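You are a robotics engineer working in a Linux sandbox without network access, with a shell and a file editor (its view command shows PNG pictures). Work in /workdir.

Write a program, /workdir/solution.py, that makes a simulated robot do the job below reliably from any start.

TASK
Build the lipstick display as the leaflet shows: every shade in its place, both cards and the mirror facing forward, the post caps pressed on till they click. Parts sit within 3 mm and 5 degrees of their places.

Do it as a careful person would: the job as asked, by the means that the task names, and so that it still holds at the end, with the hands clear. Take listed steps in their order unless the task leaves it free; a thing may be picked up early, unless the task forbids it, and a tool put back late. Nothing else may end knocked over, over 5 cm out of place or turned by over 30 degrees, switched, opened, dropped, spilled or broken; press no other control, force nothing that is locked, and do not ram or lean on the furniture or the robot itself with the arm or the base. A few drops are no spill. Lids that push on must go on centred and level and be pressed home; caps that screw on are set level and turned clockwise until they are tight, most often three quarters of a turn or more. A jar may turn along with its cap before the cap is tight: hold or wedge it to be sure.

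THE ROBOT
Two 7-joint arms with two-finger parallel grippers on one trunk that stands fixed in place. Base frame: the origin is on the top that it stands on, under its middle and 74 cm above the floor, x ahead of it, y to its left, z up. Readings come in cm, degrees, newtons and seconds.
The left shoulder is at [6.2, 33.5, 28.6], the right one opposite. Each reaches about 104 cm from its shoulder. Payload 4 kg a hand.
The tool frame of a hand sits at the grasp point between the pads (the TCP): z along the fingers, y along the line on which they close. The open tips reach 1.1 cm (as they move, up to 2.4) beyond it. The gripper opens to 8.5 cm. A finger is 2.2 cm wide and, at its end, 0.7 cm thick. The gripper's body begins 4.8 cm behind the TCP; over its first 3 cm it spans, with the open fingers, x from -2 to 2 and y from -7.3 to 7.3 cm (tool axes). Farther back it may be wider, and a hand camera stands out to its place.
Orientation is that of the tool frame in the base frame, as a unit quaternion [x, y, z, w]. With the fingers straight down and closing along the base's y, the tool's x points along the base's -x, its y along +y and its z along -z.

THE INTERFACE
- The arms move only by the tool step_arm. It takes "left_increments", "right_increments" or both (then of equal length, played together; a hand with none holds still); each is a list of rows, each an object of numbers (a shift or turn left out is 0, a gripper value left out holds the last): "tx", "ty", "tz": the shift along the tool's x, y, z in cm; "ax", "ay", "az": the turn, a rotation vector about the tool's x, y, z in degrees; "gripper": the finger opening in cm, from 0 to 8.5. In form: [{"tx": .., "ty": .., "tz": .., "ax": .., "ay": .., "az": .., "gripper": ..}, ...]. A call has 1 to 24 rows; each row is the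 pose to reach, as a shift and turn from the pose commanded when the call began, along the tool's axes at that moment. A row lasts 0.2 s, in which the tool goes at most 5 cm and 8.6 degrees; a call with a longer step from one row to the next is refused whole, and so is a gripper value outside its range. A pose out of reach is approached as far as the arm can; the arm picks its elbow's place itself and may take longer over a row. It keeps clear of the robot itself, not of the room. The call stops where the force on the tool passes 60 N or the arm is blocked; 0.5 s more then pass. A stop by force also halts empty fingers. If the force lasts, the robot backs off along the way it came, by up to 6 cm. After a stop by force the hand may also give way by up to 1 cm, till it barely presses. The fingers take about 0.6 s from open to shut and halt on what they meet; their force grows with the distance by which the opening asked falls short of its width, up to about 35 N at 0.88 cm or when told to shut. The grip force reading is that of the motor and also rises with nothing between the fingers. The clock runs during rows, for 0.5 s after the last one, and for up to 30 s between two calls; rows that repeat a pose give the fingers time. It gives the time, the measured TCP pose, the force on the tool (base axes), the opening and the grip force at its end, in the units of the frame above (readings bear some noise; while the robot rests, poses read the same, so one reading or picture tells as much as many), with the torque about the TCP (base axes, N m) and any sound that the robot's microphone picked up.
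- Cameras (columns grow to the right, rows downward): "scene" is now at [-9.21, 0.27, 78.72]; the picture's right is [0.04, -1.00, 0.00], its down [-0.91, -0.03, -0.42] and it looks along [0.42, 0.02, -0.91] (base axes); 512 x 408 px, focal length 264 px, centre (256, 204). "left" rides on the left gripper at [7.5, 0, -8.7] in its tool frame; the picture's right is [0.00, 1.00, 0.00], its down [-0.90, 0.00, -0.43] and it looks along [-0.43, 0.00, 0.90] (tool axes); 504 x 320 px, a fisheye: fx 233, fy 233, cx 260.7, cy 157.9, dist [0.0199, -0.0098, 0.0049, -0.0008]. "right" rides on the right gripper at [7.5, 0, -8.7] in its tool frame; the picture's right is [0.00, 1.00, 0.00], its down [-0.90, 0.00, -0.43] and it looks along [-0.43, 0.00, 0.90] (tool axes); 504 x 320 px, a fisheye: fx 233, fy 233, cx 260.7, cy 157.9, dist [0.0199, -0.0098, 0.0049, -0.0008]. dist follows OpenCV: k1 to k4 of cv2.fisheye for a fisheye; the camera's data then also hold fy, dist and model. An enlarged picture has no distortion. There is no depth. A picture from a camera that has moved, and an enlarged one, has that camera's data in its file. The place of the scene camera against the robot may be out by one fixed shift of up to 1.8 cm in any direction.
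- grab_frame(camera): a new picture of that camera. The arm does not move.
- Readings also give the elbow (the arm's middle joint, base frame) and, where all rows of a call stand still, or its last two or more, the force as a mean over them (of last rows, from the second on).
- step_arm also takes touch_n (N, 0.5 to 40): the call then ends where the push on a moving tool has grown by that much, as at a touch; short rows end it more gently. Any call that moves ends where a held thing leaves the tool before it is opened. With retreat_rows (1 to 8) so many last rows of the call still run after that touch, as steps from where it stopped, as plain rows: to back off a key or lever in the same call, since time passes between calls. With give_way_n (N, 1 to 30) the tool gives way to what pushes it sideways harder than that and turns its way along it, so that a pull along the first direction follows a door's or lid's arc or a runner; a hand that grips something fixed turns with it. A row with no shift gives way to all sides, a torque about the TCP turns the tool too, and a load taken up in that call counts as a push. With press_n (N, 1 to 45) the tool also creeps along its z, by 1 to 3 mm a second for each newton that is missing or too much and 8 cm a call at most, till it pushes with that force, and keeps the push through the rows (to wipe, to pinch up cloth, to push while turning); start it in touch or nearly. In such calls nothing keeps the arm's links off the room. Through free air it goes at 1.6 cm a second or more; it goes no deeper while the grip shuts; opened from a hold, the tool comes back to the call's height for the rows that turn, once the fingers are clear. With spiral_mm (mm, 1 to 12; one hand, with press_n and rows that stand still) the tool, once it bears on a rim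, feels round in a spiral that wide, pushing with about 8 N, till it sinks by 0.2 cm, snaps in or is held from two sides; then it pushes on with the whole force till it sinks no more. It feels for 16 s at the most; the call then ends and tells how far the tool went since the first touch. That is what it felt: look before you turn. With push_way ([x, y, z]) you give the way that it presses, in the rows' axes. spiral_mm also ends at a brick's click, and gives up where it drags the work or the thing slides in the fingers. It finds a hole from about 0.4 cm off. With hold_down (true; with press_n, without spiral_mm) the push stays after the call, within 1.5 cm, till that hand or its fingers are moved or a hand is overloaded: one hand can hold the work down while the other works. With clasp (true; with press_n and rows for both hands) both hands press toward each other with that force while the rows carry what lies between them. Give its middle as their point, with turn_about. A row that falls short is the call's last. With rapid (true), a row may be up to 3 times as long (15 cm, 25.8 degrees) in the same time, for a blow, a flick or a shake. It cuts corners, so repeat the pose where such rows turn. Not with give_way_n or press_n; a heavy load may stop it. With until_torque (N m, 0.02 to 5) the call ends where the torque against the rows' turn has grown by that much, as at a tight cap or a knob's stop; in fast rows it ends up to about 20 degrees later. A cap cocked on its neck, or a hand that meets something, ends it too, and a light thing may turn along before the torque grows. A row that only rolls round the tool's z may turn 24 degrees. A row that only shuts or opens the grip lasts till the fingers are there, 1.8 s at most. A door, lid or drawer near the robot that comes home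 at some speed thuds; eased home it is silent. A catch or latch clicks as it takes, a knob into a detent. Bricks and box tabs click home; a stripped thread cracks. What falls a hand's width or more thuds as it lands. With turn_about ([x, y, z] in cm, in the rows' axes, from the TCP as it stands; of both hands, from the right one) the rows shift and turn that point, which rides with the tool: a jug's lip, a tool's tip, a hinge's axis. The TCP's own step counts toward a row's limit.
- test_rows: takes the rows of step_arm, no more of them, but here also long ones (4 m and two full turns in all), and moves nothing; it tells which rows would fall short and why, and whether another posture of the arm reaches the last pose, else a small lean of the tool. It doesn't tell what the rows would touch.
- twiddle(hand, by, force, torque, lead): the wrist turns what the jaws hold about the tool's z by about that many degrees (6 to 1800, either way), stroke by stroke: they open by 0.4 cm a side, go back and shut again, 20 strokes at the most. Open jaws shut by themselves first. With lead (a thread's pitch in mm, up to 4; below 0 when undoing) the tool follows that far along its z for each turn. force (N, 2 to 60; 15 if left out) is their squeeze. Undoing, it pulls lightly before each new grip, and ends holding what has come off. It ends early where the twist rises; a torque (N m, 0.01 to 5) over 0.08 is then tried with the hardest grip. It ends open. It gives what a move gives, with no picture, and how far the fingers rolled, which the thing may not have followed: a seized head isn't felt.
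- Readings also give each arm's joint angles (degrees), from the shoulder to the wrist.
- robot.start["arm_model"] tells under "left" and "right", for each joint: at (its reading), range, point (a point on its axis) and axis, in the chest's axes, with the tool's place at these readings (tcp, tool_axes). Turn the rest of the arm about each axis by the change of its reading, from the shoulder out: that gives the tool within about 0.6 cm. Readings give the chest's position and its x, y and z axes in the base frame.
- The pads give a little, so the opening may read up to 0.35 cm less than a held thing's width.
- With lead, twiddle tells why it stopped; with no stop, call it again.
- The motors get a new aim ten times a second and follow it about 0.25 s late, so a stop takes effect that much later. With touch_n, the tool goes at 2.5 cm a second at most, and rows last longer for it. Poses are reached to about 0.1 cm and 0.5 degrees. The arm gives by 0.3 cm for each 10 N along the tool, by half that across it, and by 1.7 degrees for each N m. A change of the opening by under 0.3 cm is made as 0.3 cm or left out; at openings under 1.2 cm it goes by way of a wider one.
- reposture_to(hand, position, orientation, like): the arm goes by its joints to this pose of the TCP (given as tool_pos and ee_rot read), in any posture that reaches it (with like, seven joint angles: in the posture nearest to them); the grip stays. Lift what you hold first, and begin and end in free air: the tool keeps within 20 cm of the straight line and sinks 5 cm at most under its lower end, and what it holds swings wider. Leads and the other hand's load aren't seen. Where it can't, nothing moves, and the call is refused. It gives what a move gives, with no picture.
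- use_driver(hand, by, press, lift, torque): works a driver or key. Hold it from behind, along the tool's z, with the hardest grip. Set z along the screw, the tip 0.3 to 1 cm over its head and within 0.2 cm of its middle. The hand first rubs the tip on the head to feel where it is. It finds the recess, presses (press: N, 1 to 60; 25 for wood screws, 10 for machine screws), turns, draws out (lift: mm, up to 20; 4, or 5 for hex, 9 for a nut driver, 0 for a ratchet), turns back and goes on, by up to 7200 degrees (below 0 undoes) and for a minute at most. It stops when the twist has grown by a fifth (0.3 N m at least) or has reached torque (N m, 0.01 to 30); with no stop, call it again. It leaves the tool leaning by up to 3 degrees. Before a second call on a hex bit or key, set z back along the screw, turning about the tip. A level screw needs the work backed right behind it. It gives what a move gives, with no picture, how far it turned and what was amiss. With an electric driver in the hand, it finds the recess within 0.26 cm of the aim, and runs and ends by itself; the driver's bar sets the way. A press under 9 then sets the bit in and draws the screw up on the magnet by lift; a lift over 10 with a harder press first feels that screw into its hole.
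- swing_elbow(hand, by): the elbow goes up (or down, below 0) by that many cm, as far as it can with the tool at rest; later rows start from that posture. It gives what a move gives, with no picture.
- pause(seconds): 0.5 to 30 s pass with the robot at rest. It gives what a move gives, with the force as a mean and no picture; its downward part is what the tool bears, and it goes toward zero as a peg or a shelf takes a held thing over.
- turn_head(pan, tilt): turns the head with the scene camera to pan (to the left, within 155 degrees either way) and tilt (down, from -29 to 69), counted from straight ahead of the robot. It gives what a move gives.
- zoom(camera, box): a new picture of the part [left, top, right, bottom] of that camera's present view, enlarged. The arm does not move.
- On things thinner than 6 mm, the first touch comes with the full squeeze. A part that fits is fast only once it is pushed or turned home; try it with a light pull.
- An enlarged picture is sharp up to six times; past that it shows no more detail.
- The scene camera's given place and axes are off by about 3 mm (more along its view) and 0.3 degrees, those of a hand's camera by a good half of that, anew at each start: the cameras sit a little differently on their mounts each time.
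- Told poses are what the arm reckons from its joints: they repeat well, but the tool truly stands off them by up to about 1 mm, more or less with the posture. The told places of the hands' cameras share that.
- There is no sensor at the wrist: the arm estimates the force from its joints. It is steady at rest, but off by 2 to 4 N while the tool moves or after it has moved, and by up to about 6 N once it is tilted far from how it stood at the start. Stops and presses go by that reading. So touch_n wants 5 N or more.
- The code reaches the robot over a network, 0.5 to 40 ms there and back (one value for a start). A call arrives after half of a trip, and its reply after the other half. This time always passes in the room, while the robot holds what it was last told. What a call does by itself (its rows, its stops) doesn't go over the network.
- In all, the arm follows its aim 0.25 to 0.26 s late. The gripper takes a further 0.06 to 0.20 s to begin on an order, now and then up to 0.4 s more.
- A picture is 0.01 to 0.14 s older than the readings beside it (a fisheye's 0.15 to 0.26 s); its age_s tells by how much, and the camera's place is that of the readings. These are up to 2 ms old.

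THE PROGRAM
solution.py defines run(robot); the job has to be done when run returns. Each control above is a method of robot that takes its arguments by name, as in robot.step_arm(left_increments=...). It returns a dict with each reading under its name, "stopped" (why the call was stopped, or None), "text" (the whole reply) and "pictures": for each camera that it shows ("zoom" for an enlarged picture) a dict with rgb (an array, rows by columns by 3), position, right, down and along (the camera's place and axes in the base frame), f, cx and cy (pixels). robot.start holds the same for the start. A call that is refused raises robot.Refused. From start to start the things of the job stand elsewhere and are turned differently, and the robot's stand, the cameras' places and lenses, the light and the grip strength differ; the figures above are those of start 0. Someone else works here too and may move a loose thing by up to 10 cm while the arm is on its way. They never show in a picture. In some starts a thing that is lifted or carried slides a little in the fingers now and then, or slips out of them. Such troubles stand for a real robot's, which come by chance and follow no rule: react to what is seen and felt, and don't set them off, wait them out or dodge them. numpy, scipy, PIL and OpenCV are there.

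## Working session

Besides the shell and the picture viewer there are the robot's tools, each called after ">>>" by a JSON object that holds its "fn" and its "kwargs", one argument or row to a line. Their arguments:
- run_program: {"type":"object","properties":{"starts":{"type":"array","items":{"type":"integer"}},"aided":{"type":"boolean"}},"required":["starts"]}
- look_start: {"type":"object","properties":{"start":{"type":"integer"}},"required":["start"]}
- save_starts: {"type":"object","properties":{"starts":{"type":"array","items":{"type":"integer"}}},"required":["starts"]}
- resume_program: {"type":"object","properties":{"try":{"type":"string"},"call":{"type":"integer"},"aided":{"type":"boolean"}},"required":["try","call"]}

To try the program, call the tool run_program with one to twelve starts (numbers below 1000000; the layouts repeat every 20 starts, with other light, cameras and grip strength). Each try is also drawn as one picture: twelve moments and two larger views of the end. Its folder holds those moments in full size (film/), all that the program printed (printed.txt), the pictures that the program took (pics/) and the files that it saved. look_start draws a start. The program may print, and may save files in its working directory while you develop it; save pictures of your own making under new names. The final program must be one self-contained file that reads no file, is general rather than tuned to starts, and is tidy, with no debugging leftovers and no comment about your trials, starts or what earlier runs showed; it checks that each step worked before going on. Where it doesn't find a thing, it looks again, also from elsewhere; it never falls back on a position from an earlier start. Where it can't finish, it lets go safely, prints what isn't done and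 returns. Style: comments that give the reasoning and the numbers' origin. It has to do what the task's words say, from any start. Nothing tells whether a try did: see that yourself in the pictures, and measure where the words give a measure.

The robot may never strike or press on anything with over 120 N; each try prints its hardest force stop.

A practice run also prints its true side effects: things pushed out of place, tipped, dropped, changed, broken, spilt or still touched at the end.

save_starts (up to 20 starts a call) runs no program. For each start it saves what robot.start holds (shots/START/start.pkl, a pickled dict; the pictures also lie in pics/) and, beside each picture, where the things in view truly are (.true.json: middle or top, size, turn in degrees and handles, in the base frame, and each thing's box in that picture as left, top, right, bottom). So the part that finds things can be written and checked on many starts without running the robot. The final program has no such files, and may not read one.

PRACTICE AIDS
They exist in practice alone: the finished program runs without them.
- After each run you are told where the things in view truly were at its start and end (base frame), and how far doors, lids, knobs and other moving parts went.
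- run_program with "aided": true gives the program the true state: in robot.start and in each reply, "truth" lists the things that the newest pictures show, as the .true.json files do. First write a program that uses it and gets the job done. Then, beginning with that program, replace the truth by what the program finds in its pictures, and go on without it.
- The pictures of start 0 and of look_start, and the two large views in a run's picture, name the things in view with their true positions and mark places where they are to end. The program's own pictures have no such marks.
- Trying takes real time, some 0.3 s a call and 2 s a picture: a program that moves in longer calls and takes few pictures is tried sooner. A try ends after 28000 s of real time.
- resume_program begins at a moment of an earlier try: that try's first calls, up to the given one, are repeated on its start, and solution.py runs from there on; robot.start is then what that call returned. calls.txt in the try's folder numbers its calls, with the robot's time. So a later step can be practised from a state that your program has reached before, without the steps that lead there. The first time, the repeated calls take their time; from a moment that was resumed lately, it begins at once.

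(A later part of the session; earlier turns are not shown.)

View /workdir/tmp/a.png

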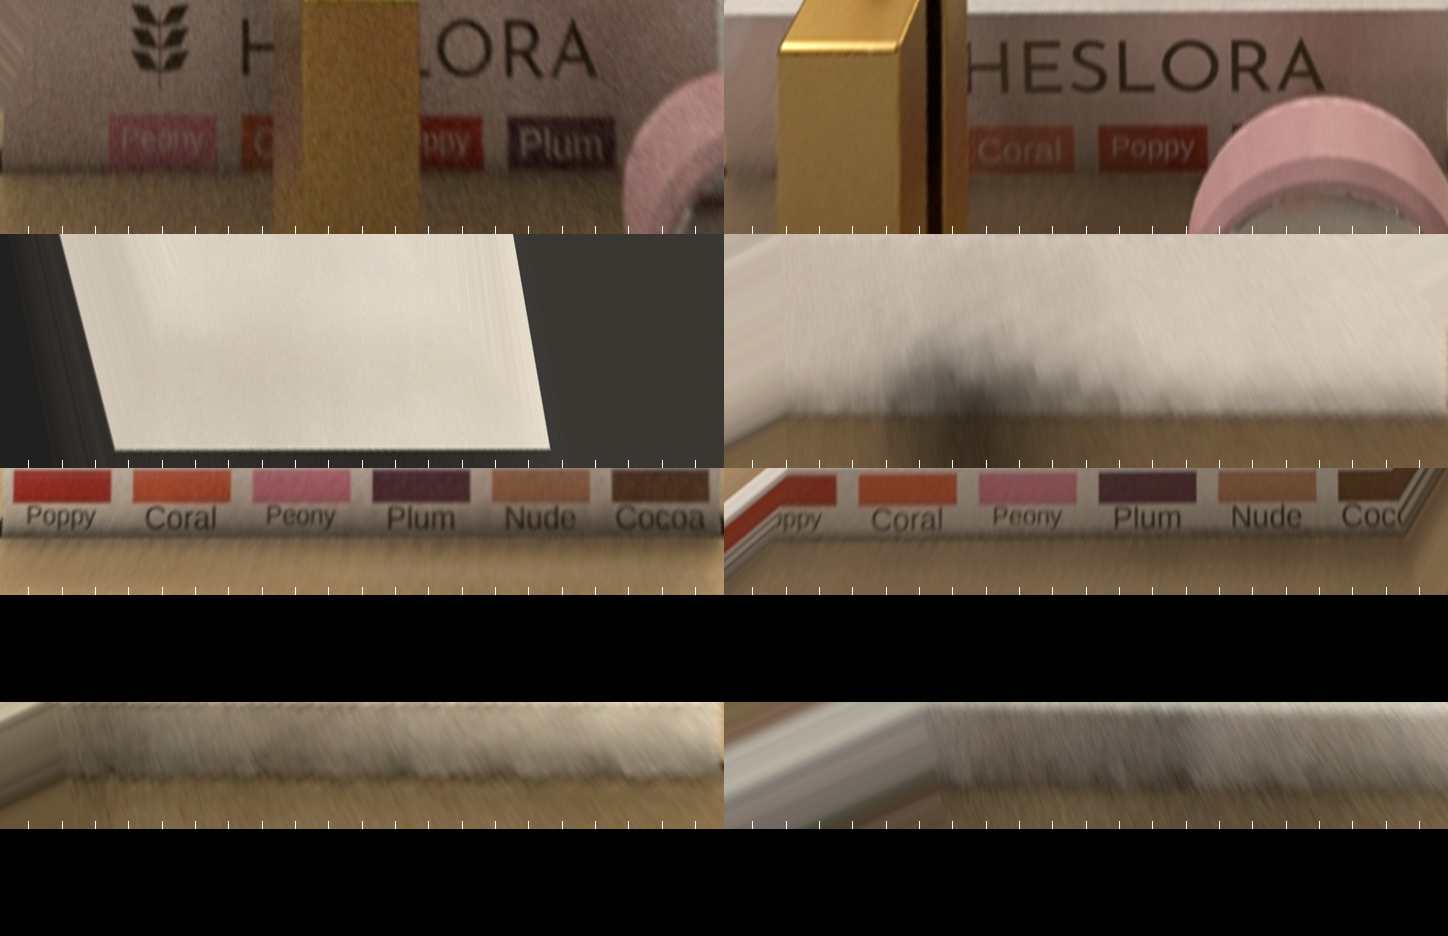

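```bash
cd /workdir; wc -l src/*.py; ls dev; ls runs | tail -5; cat src/a_head.py src/b_view.py src/c_arm.py
```

```text
   107 src/a_head.py
    82 src/b_view.py
   189 src/c_arm.py
   111 src/d_shapes.py
   279 src/e_parts.py
   107 src/f_fit.py
   154 src/g_search.py
   134 src/h_plan.py
   333 src/i_scene.py
   243 src/j_handler.py
   131 src/k_job.py
  1870 total
all.sh
bad1.py
bad2.py
base.py
bundle.py
cal1.py
card1.py
cfg.py
col1.py
col2.py
collect.py
det1.py
det2.py
det3.py
dry.py
dry2.py
e1.py
e2.py
ed.py
exp_card.py
exp_drop.py
exp_post.py
exp_slip.py
fk.py
gaps.py
idt.py
idv.py
inject.py
leaf1.py
ly1.py
ly2.py
ly3.py
ly4.py
ly5.py
ly6.py
ly7.py
m1.py
m2.py
m3.py
m4.py
meas1.py
meas2.py
meas3.py
measure_run.py
mk.sh
mont.py
nov1.py
nov2.py
nov3.py
rec.py
slips.py
spy.py
sum.py
sv.py
sweeps.py
t1.py
t2.py
t3.py
t4.py
t5.py
t6.py
t7.py
t_plan.py
tools.py
v1.py
vf.py
028_start37
029_start37
030_start37
031_start37
032_start37
"""Builds the lipstick display in the order of its leaflet.

Lengths are in cm, angles in degrees, forces in newtons; places are in the robot's base frame unless said otherwise.
"""
import itertools
from dataclasses import dataclass
from functools import cached_property, lru_cache, partial

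import cv2
import numpy as np
from scipy.optimize import least_squares, linear_sum_assignment
from scipy.spatial.transform import Rotation

UP = np.array([0.0, 0.0, 1.0])


class Trouble(Exception):
    """A step did not work; the text says what was seen or felt."""


class Lost(Trouble):
    """A thing is not where it should be; the haunts are poses at or near which it may have come to rest."""

    def __init__(self, text, *haunts):
        super().__init__(text)
        self.haunts = haunts


# ---------------------------------------------------------------------------------------------------------------------
# Poses, as 4 x 4 matrices
# ---------------------------------------------------------------------------------------------------------------------

def pose(place=(0, 0, 0), axes=None):
    result = np.eye(4)
    result[:3, 3] = place
    if axes is not None:
        result[:3, :3] = axes
    return result


def shift(x=0.0, y=0.0, z=0.0):
    return pose((x, y, z))


def turn(x=0.0, y=0.0, z=0.0):
    """The turn by the rotation vector (x, y, z)."""
    return pose(axes=cv2.Rodrigues(np.radians([float(x), float(y), float(z)]))[0])


def turn_of(frame):
    return Rotation.from_matrix(frame[:3, :3]).as_rotvec(degrees=True)


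def inverse(frame):
    return pose(-frame[:3, :3].T @ frame[:3, 3], frame[:3, :3].T)


def carry(frame, points):
    return np.asarray(points, float) @ frame[:3, :3].T + frame[:3, 3]


def yaw_of(frame):
    """The heading of a frame, told by its y axis: that one stays level when a hand pitches."""
    return np.degrees(np.arctan2(-frame[0, 1], frame[1, 1]))


def bearing_of(way):
    return np.degrees(np.arctan2(way[1], way[0]))


def tilt_of(frame):
    return np.degrees(np.arccos(np.clip(frame[2, 2], -1, 1)))


def wrap(angle, period=360.0):
    return (angle + period / 2) % period - period / 2


def norm(vectors):
    return np.sqrt(np.einsum("...i,...i", vectors, vectors))


def cross(a, b):
    """For two single vectors, this is ten times as quick as numpy's."""
    return np.array([a[1] * b[2] - a[2] * b[1], a[2] * b[0] - a[0] * b[2], a[0] * b[1] - a[1] * b[0]])


def unit(vectors):
    return vectors / np.maximum(norm(vectors), 1e-9)[..., None]


def fingers_down(yaw=0.0, pitch=0.0):
    """A hand's turn. At yaw 0 its camera is on the robot's side; with pitch above 0 it leans to its camera's side."""
    return turn(z=yaw) @ turn(y=180 - pitch)


def rows_apart(start, end, step=4.0):
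    """How many rows of step cm and 8 degrees lie between two poses; the robot takes up to 5 cm and 8.6 degrees."""
    return max(norm(end[:3, 3] - start[:3, 3]) / step, norm(turn_of(inverse(start) @ end)) / 8)


def between(start, end, share):
    """The pose that lies this share of the straight way from start to end."""
    result = start @ turn(*turn_of(inverse(start) @ end) * share)
    result[:3, 3] = start[:3, 3] + (end[:3, 3] - start[:3, 3]) * share
    return result



# ---------------------------------------------------------------------------------------------------------------------
# Pictures
# ---------------------------------------------------------------------------------------------------------------------

# The hand camera in the tool frame, from the robot's description; its axes are the picture's right, down and along.
CAMERA_MOUNT = pose((7.5, 0, -8.7), np.array([[0, -0.9028, -0.43], [1, 0, 0], [0, -0.43, 0.9028]]))


def camera_pose(picture):
    """The camera's pose as a picture tells it, with the rounded axes made square again."""
    left, _, right = np.linalg.svd(np.array([picture["right"], picture["down"], picture["along"]], float).T)
    return pose(picture["position"], left @ right)


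def fisheye_pixels(lens, points):
    """Where points, given in the camera's frame, lie in the plain picture of a hand camera."""
    aside = np.hypot(points[:, 0], points[:, 1]) + 1e-9
    angle = np.arctan2(aside, points[:, 2])
    radius = lens["f"] * angle * (1 + sum(k * angle ** (2 * i + 2) for i, k in enumerate(lens.get("dist", ()))))
    return points[:, :2] * (radius / aside)[:, None] + (lens["cx"], lens["cy"])


def sample(image, pixels):
    """The image's values at a table (rows by columns by 2) of pixels."""
    return cv2.remap(image, pixels.astype(np.float32), None, cv2.INTER_LINEAR, borderMode=cv2.BORDER_REPLICATE)


class View:
    """An enlarged picture (these have no distortion) with the poses of its camera and of the hand."""

    def __init__(self, picture, camera, hand, opening):
        self.rgb = np.asarray(picture["rgb"], np.uint8)
        self.focal = picture["f"]
        # Pixel centres lie at half numbers in the camera's data and at whole ones in an array.
        self.middle = np.array([picture["cx"], picture["cy"]]) - 0.5
        self.camera, self.hand, self.opening = camera, hand, opening
        self.likenesses = {}

    @property
    def eye(self):
        return self.camera[:3, 3]

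    @cached_property
    def smooth(self):
        """The picture with less grain, and with its dark parts stretched so that edges show on the black base."""
        return cv2.GaussianBlur(np.sqrt(self.rgb.astype(np.float32) + 5), (0, 0), 1.0)

    @cached_property
    def grain(self):
        """The slope from which on a change in the smooth picture is more likely an edge than grain or shade."""
        return 0.06 + 2 * np.median(norm(np.diff(self.smooth[::4], axis=1)))

    @cached_property
    def fingers(self):
        return placed(finger_solids(self.opening), self.hand, 0.1)

    @cached_property
    def weight(self):
        """How much each pixel counts: the steeper it looks down the more, and not at all where a finger is."""
        rays = np.dstack([*(np.indices(self.rgb.shape[:2])[::-1] - self.middle[:, None, None]) / self.focal,
                          np.ones(self.rgb.shape[:2])])
        return np.clip(-unit(rays) @ self.camera[2, :3], 0, 1).astype(np.float32) ** 2 * self.beside(self.fingers)

    def beside(self, solids):
        """For each pixel 0 if one of the solids covers it, else 1."""
        mask = np.ones(self.rgb.shape[:2], np.float32)
        for solid in solids:
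            corners = solid.skin(100 if solid.shape == "box" else solid.half[0] / 2)
            corners = corners[carry(inverse(self.camera), corners)[:, 2] > 1]
            if len(corners):
                cv2.fillConvexPoly(mask, cv2.convexHull(self.pixels(corners).astype(np.int32)), 0)
        return mask

    def pixels(self, points, camera=None):
        camera = self.camera if camera is None else camera
        local = (np.asarray(points, float) - camera[:3, 3]) @ camera[:3, :3]
        return self.middle + self.focal * local[..., :2] / np.maximum(local[..., 2:], 1e-3)

    def holds(self, pixels, border=2):
        return np.all((pixels >= border) & (pixels < np.array(self.rgb.shape[1::-1]) - 1 - border), axis=-1)

# ---------------------------------------------------------------------------------------------------------------------
# An arm
# ---------------------------------------------------------------------------------------------------------------------

WIDE = 8.5
TOUCH = 6       # the force reading wanders by up to 4 N
ROW_KEYS = ("tx", "ty", "tz", "ax", "ay", "az")
ROWS_A_CALL = 24
# Link lengths, from the joint axes in arm_model.
UPPER_ARM, FOREARM, WRIST_TO_TCP = 42.08, 31.43, 30.95
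REACH = UPPER_ARM + FOREARM - 3.5       # nearer to straight, the elbow has to move fast
FOLDED = 24.3                           # from shoulder to wrist at the elbow's limit of 145 degrees


def wrist_of(hand):
    return hand[:3, 3] - WRIST_TO_TCP * hand[:3, 2]


class Arm:
    """Moves one hand by poses in the base frame and takes its pictures."""

    def __init__(self, robot, side):
        self.robot, self.side = robot, side
        self.lens = robot.start["pictures"][side]
        model = robot.start["arm_model"][side]
        self.shoulder = np.array(robot.start["chest position"]) + (*model["point"][0][:2], model["point"][1][2])
        self.sign = 1 if side == "left" else -1
        self.mount = CAMERA_MOUNT       # where the camera truly sits; calibrate() finds it
        self.offset = np.zeros(3)       # from the places that this arm tells to the frame that both arms share
        self.bias = np.zeros(3)         # from the told TCP to the TCP that the told camera place stands for
        self.clicks = 0                 # how many clicks were heard while it moved
        self.note(robot.start)
        self.aim = self.pose            # the commanded pose: rows run along its axes

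    def note(self, reply):
        self.reply = reply
        self.clicks += reply["text"].count("snap")
        self.told = pose(self.reading("tool_pos"), Rotation.from_quat(self.reading("ee_rot")).as_matrix())
        return reply

    def reading(self, name):
        return np.array(self.reply[f"{self.side}_{name}"], float)

    @property
    def pose(self):
        return shift(*self.offset + self.bias) @ self.told

    @property
    def width(self):
        return float(self.reading("grip_width"))

    def call(self, name, **arguments):
        try:
            return getattr(self.robot, name)(**arguments)
        except self.robot.Refused as refusal:
            raise Trouble(f"{name} was refused: {refusal}") from None

    def rest(self, seconds=0.5):
        return self.note(self.call("pause", seconds=seconds))

    def rows(self, poses, start, grip=None):
        """Rows that take the hand from start through the poses. They count from the commanded pose, so the small gap
        between that and the measured pose is made up for."""
        result, turned = [], np.zeros(3)
        for goal in poses:
            short = turn_of(inverse(start) @ goal)      # past half a turn, the long way round is the one that is meant
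            turned = min((short + laps * 360 * unit(short) for laps in (0, -1, 1)), key=lambda way: norm(way - turned))
            numbers = np.r_[self.aim[:3, :3].T @ (goal[:3, 3] - start[:3, 3]), turned]
            result.append(dict(zip(ROW_KEYS, map(float, numbers)), **({} if grip is None else {"gripper": grip})))
        return result

    def follow(self, way, step=4.0, grip=None, **options):
        """Runs straight from pose to pose in rows of at most step cm; returns why it ended early, or None."""
        start, poses = self.pose, []
        for last, goal in zip([start] + list(way), way):
            count = max(int(np.ceil(rows_apart(last, goal, step) - 1e-6)), 1)
            poses += [between(last, goal, (i + 1) / count) for i in range(count)]
        for first in range(0, len(poses), ROWS_A_CALL):
            batch = poses[first:first + ROWS_A_CALL]
            rows = self.rows(batch, start, grip)
            self.note(self.call("step_arm", **{f"{self.side}_increments": rows}, **options))
            self.aim = self.aim @ inverse(start) @ batch[-1]
            if norm(turn_of(inverse(self.aim) @ self.pose)) > 1.0:      # twice what the arm's accuracy explains
                self.aim = self.pose
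            if "out of reach" in self.reply["text"]:
                return "out of reach"
            if self.reply["stopped"]:
                return self.reply["stopped"]
            start = batch[-1]
        return None

    def touch(self, goal, step=0.1, force=TOUCH):
        """Goes toward the goal till it meets something; tells whether it did."""
        return "force" in (self.follow([goal], step=step, touch_n=force) or "")

    def squeeze(self, opening):
        self.follow([self.pose], grip=opening)

    def press(self, force, rows=8, **options):
        """Pushes straight down with this force for some rows of 0.2 s."""
        still = {f"{self.side}_increments": [{"tx": 0.0}] * rows}
        self.note(self.call("step_arm", **still, press_n=force, push_way=list(map(float, -UP @ self.aim[:3, :3])), **options))

    def reaches(self, way):
        """Whether the robot says that the hand can pass through these poses from where it stands."""
        way = [self.pose] + list(way)
        while len(way) > ROWS_A_CALL + 1:       # the poses that lie closest together are left out first
            del way[1 + np.argmin([rows_apart(*pair) for pair in zip(way, way[2:])])]
        try:
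            answer = self.call("test_rows", **{f"{self.side}_increments": self.rows(way[1:], way[0])})
        except Trouble:     # too many turns in all
            return False
        return "fall short" not in answer["text"]

    def raise_elbow(self):
        """With the upper arm upright, the first and third joint share an axis and drift apart in a swing. Past a
        quarter turn that would flip the shoulder, so it is undone early, which hardly moves the hand."""
        self.note(self.call("swing_elbow", hand=self.side, by=10))
        joints, hand = self.reading("joint angles"), self.pose
        if abs(joints[2]) > 30:
            if abs(joints[2]) > 90:     # to flip back, the hand swings wide
                self.follow([shift(z=np.clip(self.headroom(hand), 0, 25)) @ hand], step=2.5)
            first = -self.sign * bearing_of(wrist_of(hand) - self.shoulder)
            like = first, joints[1] * np.cos(np.radians(joints[2])), 0, joints[3], 0, joints[5], joints[6]
            self.note(self.call("reposture_to", hand=self.side, position=self.reading("tool_pos").tolist(),
                                orientation=self.reading("ee_rot").tolist(), like=list(map(float, like))))
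            self.aim = self.pose

    def headroom(self, hand):
        """How far the hand can rise from this pose before the arm is nearly straight."""
        to_wrist = wrist_of(hand) - self.shoulder
        return np.sqrt(max((REACH - 0.5) ** 2 - norm(to_wrist[:2]) ** 2, 0)) - to_wrist[2]

    def wrist_turn(self, hand):
        """How far the last joint stands from the middle of its range with the elbow up; None if out of reach."""
        to_wrist = wrist_of(hand) - self.shoulder
        reach = norm(to_wrist)
        # The first joint ends 5 degrees short of straight back, so the wrist has to keep 12 degrees from there.
        if not FOLDED + 0.5 < reach < REACH or norm(to_wrist[:2]) < 10 or abs(bearing_of(to_wrist)) > 168:
            return None
        along, aside = unit(to_wrist), unit(cross(UP, to_wrist))
        cosine = (UPPER_ARM ** 2 + reach ** 2 - FOREARM ** 2) / (2 * UPPER_ARM * reach)
        forearm = unit(to_wrist - UPPER_ARM * (cosine * along + np.sqrt(1 - cosine ** 2) * cross(along, aside)))
        hinge = cross(forearm, hand[:3, 2])
        # A wrist that is nearly straight has to spin for a small lean, and it bends by 117 degrees at the most.
        if hinge @ aside < 0.15 or forearm @ hand[:3, 2] < np.cos(np.radians(110)):
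            return None
        return np.degrees(np.arctan2(hinge @ hand[:3, 0], -hinge @ hand[:3, 1]))

    def swing(self, start, goal):
        """Poses that lead round the shoulder from start to goal and keep the first and last joint in range."""
        def polar(hand, wrist_turn):
            place, first_joint = hand[:3, 3] - self.shoulder, bearing_of(wrist_of(hand) - self.shoulder)
            bearing, yaw = first_joint, first_joint + 180 + wrist_turn
            bearing, yaw = bearing + wrap(bearing_of(place) - bearing), yaw + wrap(yaw_of(hand) - yaw)
            return np.r_[bearing, norm(place[:2]), hand[2, 3], yaw, turn_of(inverse(fingers_down(yaw)) @ hand)]

        here = norm(start[:2, 3] - self.pose[:2, 3]) < 1 and norm(turn_of(inverse(start) @ self.pose)) < 5
        first = polar(start, -self.sign * self.reading("joint angles")[6] if here else self.wrist_turn(start) or 0)
        change = polar(goal, self.wrist_turn(goal) or 0) - first
        length = norm([np.radians(change[0]) * (first[1] + max(change[1], 0)), change[1], change[2]])
        count = int(max(length / 3.8, norm(change[3:]) / 7.5)) + 1
        return [shift(*self.shoulder[:2]) @ turn(z=bearing) @ shift(radius, 0, z) @ fingers_down(yaw - bearing) @ turn(*lean)
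                for bearing, radius, z, yaw, *lean in first + np.outer(np.arange(1, count + 1) / count, change)]

    def look(self, points):
        """An enlarged picture that holds the points, as far as the camera sees them."""
        pixels = fisheye_pixels(self.lens, carry(inverse(self.pose @ self.mount), points))
        low, high = pixels.min(0), pixels.max(0)
        return self.zoom(*low, *high)

    def look_round(self):
        """Two enlarged pictures that together show what lies under and beside the camera."""
        return [self.zoom(80, 2, 272, 192), self.zoom(249, 2, 441, 192)]

    def zoom(self, *box):
        size = np.array(self.lens["rgb"].shape[1::-1])
        low, high = np.clip(box[:2], 0, size), np.clip(box[2:], 0, size)
        half = np.maximum(high - low, size[0] / 6) / 2      # more than six times shows no more detail
        middle = np.clip((low + high) / 2, half, size - half)
        box = [int(round(edge)) for edge in (*middle - half, *middle + half)]
        picture = self.call("zoom", camera=self.side, box=box)["pictures"]["zoom"]
        # The camera's data have more digits than the tool's reading, so the hand's pose is taken from them.
        told = camera_pose(picture) @ inverse(CAMERA_MOUNT)
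        self.bias = told[:3, 3] - self.told[:3, 3]
        self.told[:3, :3] = told[:3, :3]
        return View(picture, self.pose @ self.mount, self.pose, self.width)
```

```bash
cd /workdir; cat src/d_shapes.py src/e_parts.py
```

```text
# ---------------------------------------------------------------------------------------------------------------------
# Shapes: every thing is a few boxes and drums. They serve both to find it in a picture and to keep clear of it.
# ---------------------------------------------------------------------------------------------------------------------

def circle(radius, z, x=0.0, y=0.0, count=12):
    angles = np.arange(count) * 2 * np.pi / count
    return np.c_[x + radius * np.cos(angles), y + radius * np.sin(angles), np.full(count, z)]


def lattice(xs, ys, zs):
    return np.array(list(itertools.product(xs, ys, zs)), float)


def line(middle, way, half):
    """Points along an edge, short of its rounded corners, and the way from each to the next."""
    reach = max(half - 0.15, half / 3)
    steps = np.linspace(-reach, reach, 8 if reach < 3 else 16)
    return middle + steps[:, None] * way, np.tile(way * (steps[1] - steps[0]), (len(steps), 1))


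@dataclass
class Solid:
    shape: str              # "box" or "drum"; one of no height is a mere outline, such as the rim of a hole
    frame: np.ndarray       # its middle and axes in the frame of its thing
    half: np.ndarray
    sharp: bool = True      # whether its edges are known well enough to go by
    bevel: float = 0.0      # the radius to which a box's edges are rounded, or that of a dome that tops a drum

    def gaps(self, points):
        """How far the points lie outside it (below 0: inside)."""
        local = np.abs(carry(inverse(self.frame), points))
        over = local - self.half
        if self.shape == "drum":
            over = np.stack([norm(local[..., :2]) - self.half[0], over[..., 2]], -1)
        return norm(np.maximum(over, 0)) + np.minimum(over.max(-1), 0)

    def hides(self, points, eye):
        """Which points it hides from the eye. It is taken a little thinner, so that it does not hide its own edges."""
        half = self.half - 0.04 - 0.3 * self.bevel
        if half.min() <= 0:
            return np.zeros(len(points), bool)
        start = carry(inverse(self.frame), points)
        way = carry(inverse(self.frame), eye) - start + 1e-9
        ends = np.sort([(-half - start) / way, (half - start) / way], axis=0)
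        enter, leave = ends[0].max(-1), ends[1].min(-1)
        if self.shape == "drum":
            square = (way[:, :2] ** 2).sum(-1)
            middle = -(start * way)[:, :2].sum(-1) / square
            chord = middle ** 2 - ((start[:, :2] ** 2).sum(-1) - half[0] ** 2) / square
            chord = np.sign(chord) * np.sqrt(np.abs(chord))
            enter, leave = np.maximum(enter, middle - chord), np.minimum(leave, middle + chord)
        return np.maximum(enter, 0) < np.minimum(leave, 1)

    def edges(self, eye):
        """Points on the edges that face the eye, and for each the way to the next one along its edge."""
        pieces = (self.box_edges if self.shape == "box" else self.drum_edges)(carry(inverse(self.frame), eye))
        points, ways = map(np.vstack, zip(*pieces, np.zeros((2, 0, 3))))
        return carry(self.frame, points), ways @ self.frame[:3, :3].T

    def box_edges(self, eye):
        half, axes = self.half, np.eye(3)
        for axis in range(3 if half[2] else 2):
            one, two = (other for other in range(3) if other != axis)
            for a, b in itertools.product((1, -1), (1, -1) if half[two] else (1,)):
                faces = int(a * eye[one] > half[one]) + int(b * eye[two] > half[two])
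                outward = a * axes[one] + b * axes[two]
                core = outward * (half - self.bevel)
                if faces == 1:      # an outline lies where the line of sight grazes the rounding
                    graze = cross(axes[axis], eye - core)
                    outward = graze * np.sign(graze @ outward)
                if faces:
                    yield line(core + self.bevel * unit(outward), axes[axis], half[axis])

    def drum_edges(self, eye):
        (radius, _, half), ring, arc = self.half, circle(1, 0, count=30), np.radians(12) * self.half[0]
        for level in (-1,) if self.bevel else (1, -1) if half else (1,):
            seen = ring[(ring @ eye > radius) | (level * eye[2] > half)]
            yield radius * seen + level * half * UP, arc * seen[:, (1, 0, 2)] * (-1, 1, 0)
        for side in (1, -1) if half and norm(eye[:2]) > radius else ():
            angle = np.arctan2(eye[1], eye[0]) + side * np.arccos(radius / norm(eye[:2]))
            yield line((radius * np.cos(angle), radius * np.sin(angle), -self.bevel / 2), UP, half - self.bevel / 2)
        if self.bevel:
            centre = (half - radius) * UP
            toward, share = unit(eye - centre), radius / norm(eye - centre)
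            across = unit(cross(toward, (0.6, 0.8, 0)))
            ring = ring @ np.array([across, cross(toward, across), toward])
            outline = radius * (share * toward + np.sqrt(1 - share ** 2) * ring)
            yield (centre + outline)[outline[:, 2] > 0], arc * np.cross(toward, ring)[outline[:, 2] > 0]

    def skin(self, spacing):
        """Points all over its surface."""
        steps = [np.linspace(-1, 1, int(np.ceil(2 * half / spacing)) + 1 + (self.shape == "drum")) for half in self.half]
        grid = np.array(list(itertools.product(*steps)))
        grid = grid[np.abs(grid).max(-1) == 1]
        if self.shape == "drum":
            grid[:, :2] = unit(grid[:, :2]) * np.abs(grid[:, :2]).max(-1, keepdims=True)
        return carry(self.frame, grid * self.half)


def box(depth, width, low, high, x=0.0, y=0.0, sharp=True, bevel=0.0):
    return Solid("box", shift(x, y, (low + high) / 2), np.array([depth, width, high - low]) / 2, sharp, bevel)


def drum(diameter, low, high, x=0.0, y=0.0, sharp=True, bevel=0.0):
    return Solid("drum", shift(x, y, (low + high) / 2), np.array([diameter, diameter, high - low]) / 2, sharp, bevel)


def placed(solids, frame, grown=0.0):
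    return [Solid(solid.shape, frame @ solid.frame, solid.half + grown, solid.sharp, solid.bevel) for solid in solids]


def finger_reach(opening):
    """How far the fingertips reach beyond the TCP: they swing on links of 5.75 cm, from 1.1 cm when open to 2.4."""
    return np.sqrt(5.75 ** 2 - (3.7 - (8.54 - opening) / 2) ** 2) - 3.3


@lru_cache
def finger_solids(opening):
    """The fingers and the body between them in the tool frame, as measured in pictures that the other hand took."""
    tip, inner = finger_reach(opening), opening / 2
    solids = [box(3.8, 8.4, -9.7, -4.8)]
    for side in (1, -1):
        solids += [box(2.2, 0.7, tip - 0.7, tip, y=side * (inner + 0.35)),
                   box(2.2, 1.35, tip - 4.4, tip - 0.7, y=side * (inner + 0.675)),
                   box(2.8, 2.4, tip - 5.6, tip - 4.3, y=side * (inner + 1.5))]
        # Each finger's two links, as bars between their joints.
        for depth, *joints in ((2.8, (inner + 2.4, tip - 5.1), (6.05, -7.3)),
                               (3.8, (inner + 0.7, tip - 4.6), (1.3, -6.7))):
            start, end = (np.array([0, side * y, z]) for y, z in joints)
            lean = np.degrees(np.arctan2(start[1] - end[1], end[2] - start[2]))
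            solids.append(Solid("box", shift(*(start + end) / 2) @ turn(x=lean),
                                np.array([depth / 2, 0.6, norm(end - start) / 2 + 0.45])))
    return solids


@lru_cache
def hand_solids(opening):
    """The fingers, the wrist, a counterweight and the two cameras."""
    return finger_solids(opening) + [drum(7.5, -13, -9.7), drum(9.2, -31, -13), box(2.5, 2.6, -12, -8, x=-4.25),
                                     box(6.1, 2.6, -12.5, -9, x=6.75), box(4.1, 9.2, -18, -13, x=5.75)]


def moving_hand_solids(first, last):
    """The hand while its fingers go from one opening to another: as they close, their tips reach farther."""
    narrow, wide = sorted((round(first, 1), round(last, 1)))
    return hand_solids(wide) + ([box(2.2, wide + 1.4, -4.8, finger_reach(narrow))] if wide > narrow + 0.3 else [])


# ---------------------------------------------------------------------------------------------------------------------
# The things of the job, as measured in enlarged pictures. A thing's frame lies at the middle of its foot, with z up
# and its face toward -x.
# ---------------------------------------------------------------------------------------------------------------------

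# Red, green and blue as shares of those of the bare table.
COLOURS = {"red": (0.99, 0.30, 0.32), "orange": (1.2, 0.57, 0.46), "pink": (1.18, 0.74, 0.95),
           "purple": (0.5, 0.33, 0.48), "beige": (1.03, 0.76, 0.64), "brown": (0.56, 0.39, 0.34),
           "gold": (1.1, 0.92, 0.55), "rose": (1.11, 0.92, 0.96), "wood": (0.72, 0.6, 0.45)}
# The shades from left to right, as the leaflet's view from above shows them.
LIPSTICK_SHADES = ("red", "orange", "pink", "purple", "beige", "brown")
GLOSS_SHADES = ("pink", "orange", "red", "purple")

BASE_TOP, SOCKET_TOP, RACK_TOP, RACK_FLOOR = 2.6, 3.8, 2.3, 0.5
RINGS = [(-4.2, 9 - 3.6 * i) for i in range(6)]
SOCKETS = [(6.2, 11.5), (6.2, -11.5)]
RISER_PLACE, POT_PLACE, MIRROR_PLACE, STRIP_PLACE = (1, 0), (0, 12.8), (0, -12.8), (-7.3, 0)
RISER_HOLES = [(0, 6 - 4 * i) for i in range(4)]
RACK_PLACES = [(0, 8.5), (0, 2.5), (0, -7), (4.3, 0), (-4.3, 0)]     # the posts, mirror, header card and shade strip
RISER_TOP, POST_TOP, HEADER_HEIGHT, CAP_TOP = 4.4, 16.0, 7.0, 2.3
FLOOR, GROOVE, PEG, HOLE = 0.8, 7.2, 0.8, 1.8
QUARTERS = (0, 90, 180, 270)


@dataclass
class Patch:
    """Points of a thing that show a colour, or with wanted=False points beside it that show any other."""
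    colour: str
    points: np.ndarray
    wanted: bool = True


@dataclass
class Grasp:
    hand: np.ndarray        # the tool's pose in the thing's frame
    width: float
    cost: float


@dataclass(eq=False)
class Thing:
    name: str
    solids: list
    patches: list = ()
    grasps: list = ()
    period: float = 360.0       # the turn about z after which it has the same shape; 0 if it is round
    slack: tuple = (1.3, 4)     # how much sliding and swinging between the pads to look for in a picture
    sides: list = ((90, 0),)    # how else it can rest: tipped by the first angle, after a turn about z by the second
    tells: list = ()            # patches that tell its ends, sides or shade apart however it rests
    low_grasps: list = ()       # the grasps for when it lies
    marks: list = ()            # outlines that tell its sides apart
    pose: np.ndarray = None     # None while it is held or lost
    haunts: tuple = ()          # where to look first once it is lost

    @cached_property
    def skin(self):
        spacing = 0.5 if max(solid.half.max() for solid in self.solids) < 20 else 1.5
        return np.vstack([solid.skin(spacing) for solid in self.solids if solid.half.all()])

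    @cached_property
    def corners(self):
        return lattice(*zip(self.skin.min(0), self.skin.max(0)))

    @cached_property
    def middle(self):
        return self.corners.mean(0)

    @cached_property
    def size(self):
        return np.ptp(self.corners, axis=0)

    @property
    def fallen(self):
        return lies(self.pose)

    def stances(self):
        """How it can stand with its middle over the origin."""
        step = 15 if self.period == 90 else 5
        return [turn(z=yaw) for yaw in np.arange(-self.period / 2, self.period / 2, step)] or [np.eye(4)]

    def resting(self, sides, step):
        """How it can rest on these sides with its middle over the origin."""
        frames = [turn(y=tilt) @ turn(z=roll) @ shift(*-self.middle) for tilt, roll in sides]
        frames = [shift(z=-carry(frame, self.skin)[:, 2].min()) @ frame for frame in frames]
        return [turn(z=yaw) @ frame for frame in frames
                for yaw in np.arange(0, 360 if self.period or abs(frame[2, 2]) < 0.5 else 1, step)]

    def spins(self):
        """The turns that make no difference to how it is held or placed."""
        return [turn(z=yaw) for yaw in range(0, 360, {0: 15, 180: 180}.get(self.period, 360))]


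def lies(frame):
    return tilt_of(frame) > 45


def grasps(width, yaws, heights, pitches=(0, 10, -10, 20, -20, 30, -30, 40, 50), offset=0.0):
    """Grasps from above with the fingertips at one of the heights (the first holds best), upright or leaning about
    the middle of the pads' last 1.8 cm. offset moves the hand along the thing toward its camera's side."""
    return sorted((Grasp(shift(z=height + 0.9) @ turn(z=yaw) @ shift(x=-offset) @ fingers_down(0, pitch)
                         @ shift(z=0.9 - finger_reach(width)), width, abs(pitch) / 15 + 0.5 * rank)
                   for yaw in yaws for rank, height in enumerate(heights) for pitch in pitches),
                  key=lambda grasp: grasp.cost)


def low_grasps(width, yaws, height, thickness=None, length=None):
    """Grasps for a lying thing. The leaning ones share the quarter turn between taking it and setting it upright; the
    others, across it or from end to end, only get it out of a tight place. Lying or standing, the corners of the
    fingertips, 1.1 cm from their middle, stay 0.2 cm over the table."""
    result = []
    for yaw, pitch in itertools.product(yaws, (45, -45, 60, -60, -70, 90, -90, 120, -120)):
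        sine, cosine = np.abs([np.sin(np.radians(pitch)), np.cos(np.radians(pitch))])
        past_axis = min(((thickness or width) / 2 - 0.2 - 1.1 * cosine) / sine, 0.9)
        middle = max(height, 0.2 + 1.1 * sine + past_axis * cosine) if abs(pitch) < 90 else height
        hand = shift(z=middle) @ fingers_down(yaw, pitch) @ shift(z=past_axis - finger_reach(width))
        result.append(Grasp(hand, width, 0))
    for yaw, roll in itertools.product(yaws, (90, -90)) if length else ():
        hand = shift(z=length / 2) @ fingers_down(yaw, 90) @ turn(z=roll)
        result.append(Grasp(hand @ shift(z=width / 2 - 0.3 - finger_reach(length)), length, 1))
    return result


def lipstick(shade):
    """A tube with a chamfered top; the four outlines are the edges of its gold band and its label."""
    solids = [drum(2.08, 0.1, 7.04), drum(1.93, 7.04, 7.2, sharp=False), drum(1.78, 7.2, 7.2)]
    top = [Patch(shade, circle(0.35, 7.2, count=6)), Patch(shade, circle(0.8, 7.2)),
           Patch(shade, circle(1.45, 7.2), False), Patch(shade, circle(2.2, 7.2), False),
           Patch("gold", circle(0.85, 7.8), False)]
    tells = [Patch(shade, np.vstack([circle(1.04, z) for z in (1, 2, 5.5, 6.5)] + [circle(0.5, 7.2)])),
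             Patch("gold", circle(1.04, 2.88, count=24))]
    return Thing(f"{shade} lipstick", solids + [drum(2.08, z, z) for z in (2.96, 3.27, 3.55, 4.65)], top,
                 grasps(2.1, [0], (5.0, 5.7)), 0, tells=tells, low_grasps=low_grasps(2.1, [0], 4.8, length=7.2))


def gloss(shade):
    solids = [box(1.9, 1.9, 0, 5.28, bevel=0.18), box(1.9, 1.9, 5.2, 7.8, bevel=0.18), drum(1.4, 7.8, 7.8)]
    top = [Patch(shade, circle(0.35, 7.8, count=6)), Patch("gold", lattice((-0.7, 0.7), (-0.7, 0.7), [7.8])),
           Patch(shade, circle(1.1, 7.8), False)]
    tells = [Patch(shade, np.vstack([circle(0.95, z, count=4) for z in (0.5, 1.3, 2.1)] + [circle(0.35, 7.8)])),
             Patch("gold", np.vstack([circle(0.95, z, count=4) for z in (5.7, 6.5, 7.3)] + [circle(1, 7.8, count=8)]))]
    return Thing(f"{shade} gloss", solids, top, grasps(1.9, QUARTERS, (5.7, 6.3)), 90,
                 tells=tells, low_grasps=low_grasps(1.9, (0, 180), 6.2, length=7.8))


def cap():
    solids = [drum(2.4, 0, 2.2, bevel=1.2), *placed([drum(0.76, 0, 0)], turn(x=180))]
    top = [Patch("dark", circle(0.7, 1.3, count=8)), Patch("bare", circle(2.2, 1.3)),
           Patch("dark", circle(2.2, 1.3), False)]
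    tells = [Patch("dark", np.vstack([circle(0.8, 0), circle(1.2, 0.7), circle(0.7, 1.98)]))]
    return Thing("post cap", solids, top, grasps(2.4, [0], [0.25], [0]) + grasps(2.4, [0], [0.65], (20, -20, 30, 40, 50)),
                 0, (1.0, 0), ((90, 0), (142, 0), (180, 0)), tells, low_grasps=low_grasps(2.4, [0], 0.7, length=CAP_TOP))


def pot():
    solids = [drum(3.62, 0, 5.4), drum(3.3, 5.4, 5.4), drum(2.9, 5.4, 6.8, sharp=False)]
    top = [Patch("speckled", circle(0.4, 6.0, count=6)), Patch("speckled", circle(1.0, 6.0)),
           Patch("bare", circle(2.6, 5.3)), Patch("speckled", circle(2.9, 5.3), False),
           Patch("tinted", circle(1.0, 6.0), False)]
    return Thing("wand pot", solids, top, grasps(3.6, [0], (3.0, 3.6)), 0,
                 tells=[Patch("speckled", circle(1.45, 6.0))], low_grasps=low_grasps(3.6, [0], 3.6))


def riser():
    holes = [y for _, y in RISER_HOLES]
    return Thing("gloss riser", [box(4, 17, 0, RISER_TOP)] + [box(2.04, 2.04, RISER_TOP, RISER_TOP, y=y) for y in holes],
                 [Patch("rose", lattice([x], range(-8, 9, 2), [RISER_TOP])) for x in (-1.5, 1.5)] +
                 [Patch("rose", lattice((-1, 0, 1), [y], [RISER_TOP])) for y in (-7.8, 0, 7.8)] +
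                 [Patch("rose", lattice((-0.5, 0.5), holes, [RISER_TOP]), False),
                  Patch("rose", lattice((-2.6, 2.6), range(-8, 9, 2), [RISER_TOP]), False)],
                 grasps(4.0, (90, 270), [2.7]), 180, sides=((90, 0), (90, 90), (90, 270), (180, 0)))


def post():
    """Its groove is on its -y side."""
    solids = [box(2, 2.41, 0, POST_TOP, bevel=0.16), drum(0.69, POST_TOP, 16.7), drum(0.56, 16.78, 16.78),
              box(0.5, 0.66, POST_TOP, POST_TOP, y=-0.86)]
    top = [Patch("gold", lattice((-0.6, 0.6), (-0.7, 0, 0.7), [POST_TOP])), Patch("gold", circle(2.0, POST_TOP), False)]
    groove = Solid("box", shift(0, -1.205, POST_TOP - GROOVE / 2) @ turn(x=90), np.array([0.25, GROOVE / 2, 0]))
    return Thing("post", solids, top, grasps(2.0, (90, 270), [13.0]), sides=[(90, roll) for roll in QUARTERS], marks=[groove],
                 low_grasps=low_grasps(2.4, (0, 180), 10, 2.0) + low_grasps(2.0, (90, 270), 10, 2.4))


def card(name, length, height, overlap):
    """The hand's camera sees a held card edge-on. With the card's end 1 cm beyond the camera, the end of its top edge
    stands out as one clean outline; its height and slope do not show."""
    return Thing(name, [box(0.3, length, 0, height)], slack=(0, 0),
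                 grasps=grasps(0.3, (90, 270), [height - overlap], (0, -5, -10, -20), length / 2 - 8.5) +
                 grasps(0.3, (90, 270), [height - overlap], [8], length / 2 - 9.1))


def mirror():
    """Stem and back are rose. The hand's camera sees only the rim of a held mirror, the same however it has swung."""
    disc = Solid("drum", shift(z=9.2) @ turn(y=90), np.array([2.97, 2.97, 0.4]))
    return Thing("mirror", [box(0.8, 1.38, 0, 6.3), disc], slack=(1.3, 0),
                 grasps=grasps(0.8, (90, 270), (9.3, 10.0), (0, 10, 20, 30, 40, -10, -20, -30)),
                 sides=((90, 0), (90, 180)), low_grasps=low_grasps(1.38, (0, 180), 3.5, 0.8),
                 tells=[Patch("rose", lattice([0.4 * side], (-1.5, 0, 1.5), (7.7, 9.2, 10.7)), side > 0) for side in (1, -1)])


def base():
    solids = [box(17, 32, 0, BASE_TOP), box(4.16, 17.16, BASE_TOP, BASE_TOP, *RISER_PLACE),
              box(0.42, 21.8, BASE_TOP, BASE_TOP, *STRIP_PLACE), drum(3.76, BASE_TOP, BASE_TOP, *POT_PLACE),
              box(0.9, 1.5, BASE_TOP, BASE_TOP, *MIRROR_PLACE)]
    solids += [drum(diameter, BASE_TOP, BASE_TOP, *place) for place in RINGS for diameter in (2.96, 2.38)]
    for place in SOCKETS:
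        solids += [box(3.32, 3.72, BASE_TOP, SOCKET_TOP, *place), box(2.12, 2.52, SOCKET_TOP, SOCKET_TOP, *place)]
    rings = np.vstack([circle(1.34, BASE_TOP, *place) for place in RINGS])
    beyond = np.vstack([circle(1.34, BASE_TOP, -4.2, y) for y in (12.6, -12.6)])
    return Thing("base", solids, [Patch("tinted", rings[i:i + 24]) for i in (0, 24, 48)] +
                 [Patch("tinted", np.vstack([circle(0.6, BASE_TOP, *place, 4) for place in RINGS]), False),
                  Patch("tinted", beyond, False),
                  Patch("dark", lattice((-8, -6.4, -2, 4, 7.5), (-15, -7.2, 0, 7.2, 15), [BASE_TOP]))])


def rack():
    beside = [lattice((-7, 7), range(-12, 13, 4), [RACK_TOP]), lattice(range(-4, 5, 2), (-14, 14), [RACK_TOP])]
    return Thing("rack", [box(11, 25, 0, RACK_TOP)],
                 [Patch("wood", lattice((-5, -2.5, 2.5, 5), ys, [RACK_TOP])) for ys in ((-12, -11), (-4, 4), (11, 12))]
                 + [Patch("wood", np.vstack(beside), False)])


def leaflet():
    """An A3 sheet on a stand, leaning back by 30 degrees. The black view from above, low on its right, marks it."""
    def on_sheet(ys, zs):
        return carry(turn(y=30), lattice([0], ys, zs))

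    across = (-19, -16, -13.4, -11, -7.8)
    return Thing("leaflet", placed([box(2.4, 44, -1, 30.7, x=0.4)], turn(y=30)),
                 [Patch("dark", on_sheet(across, (1.75, 7.5))), Patch("dark", on_sheet((-18.8, -7.8), (2.9, 4.6, 6.35))),
                  Patch("dark", on_sheet((-3, -1, 1, 3), (2.3, 2.9))),
                  Patch("dark", on_sheet((-20.3, -6.2), (1.75, 4.6, 7.5)), False),
                  Patch("dark", on_sheet(across, (0.6, 10.4)), False)])


def robot_body(arms):
    """The arms' columns and the mast of the head, with 0.5 cm to spare."""
    columns = [drum(width, low, high, *arm.shoulder[:2]) for arm in arms
               for width, low, high in ((10.4, 0, 19), (14, 19, 36))]
    pole = Solid("drum", shift(-7.5, 0, 41.5) @ turn(y=-13.4), np.array([2.5, 2.5, 33]))
    return Thing("robot", columns + [drum(11, 0, 4.5), box(19, 6, 0, 11, x=-2), pole], pose=np.eye(4))
```

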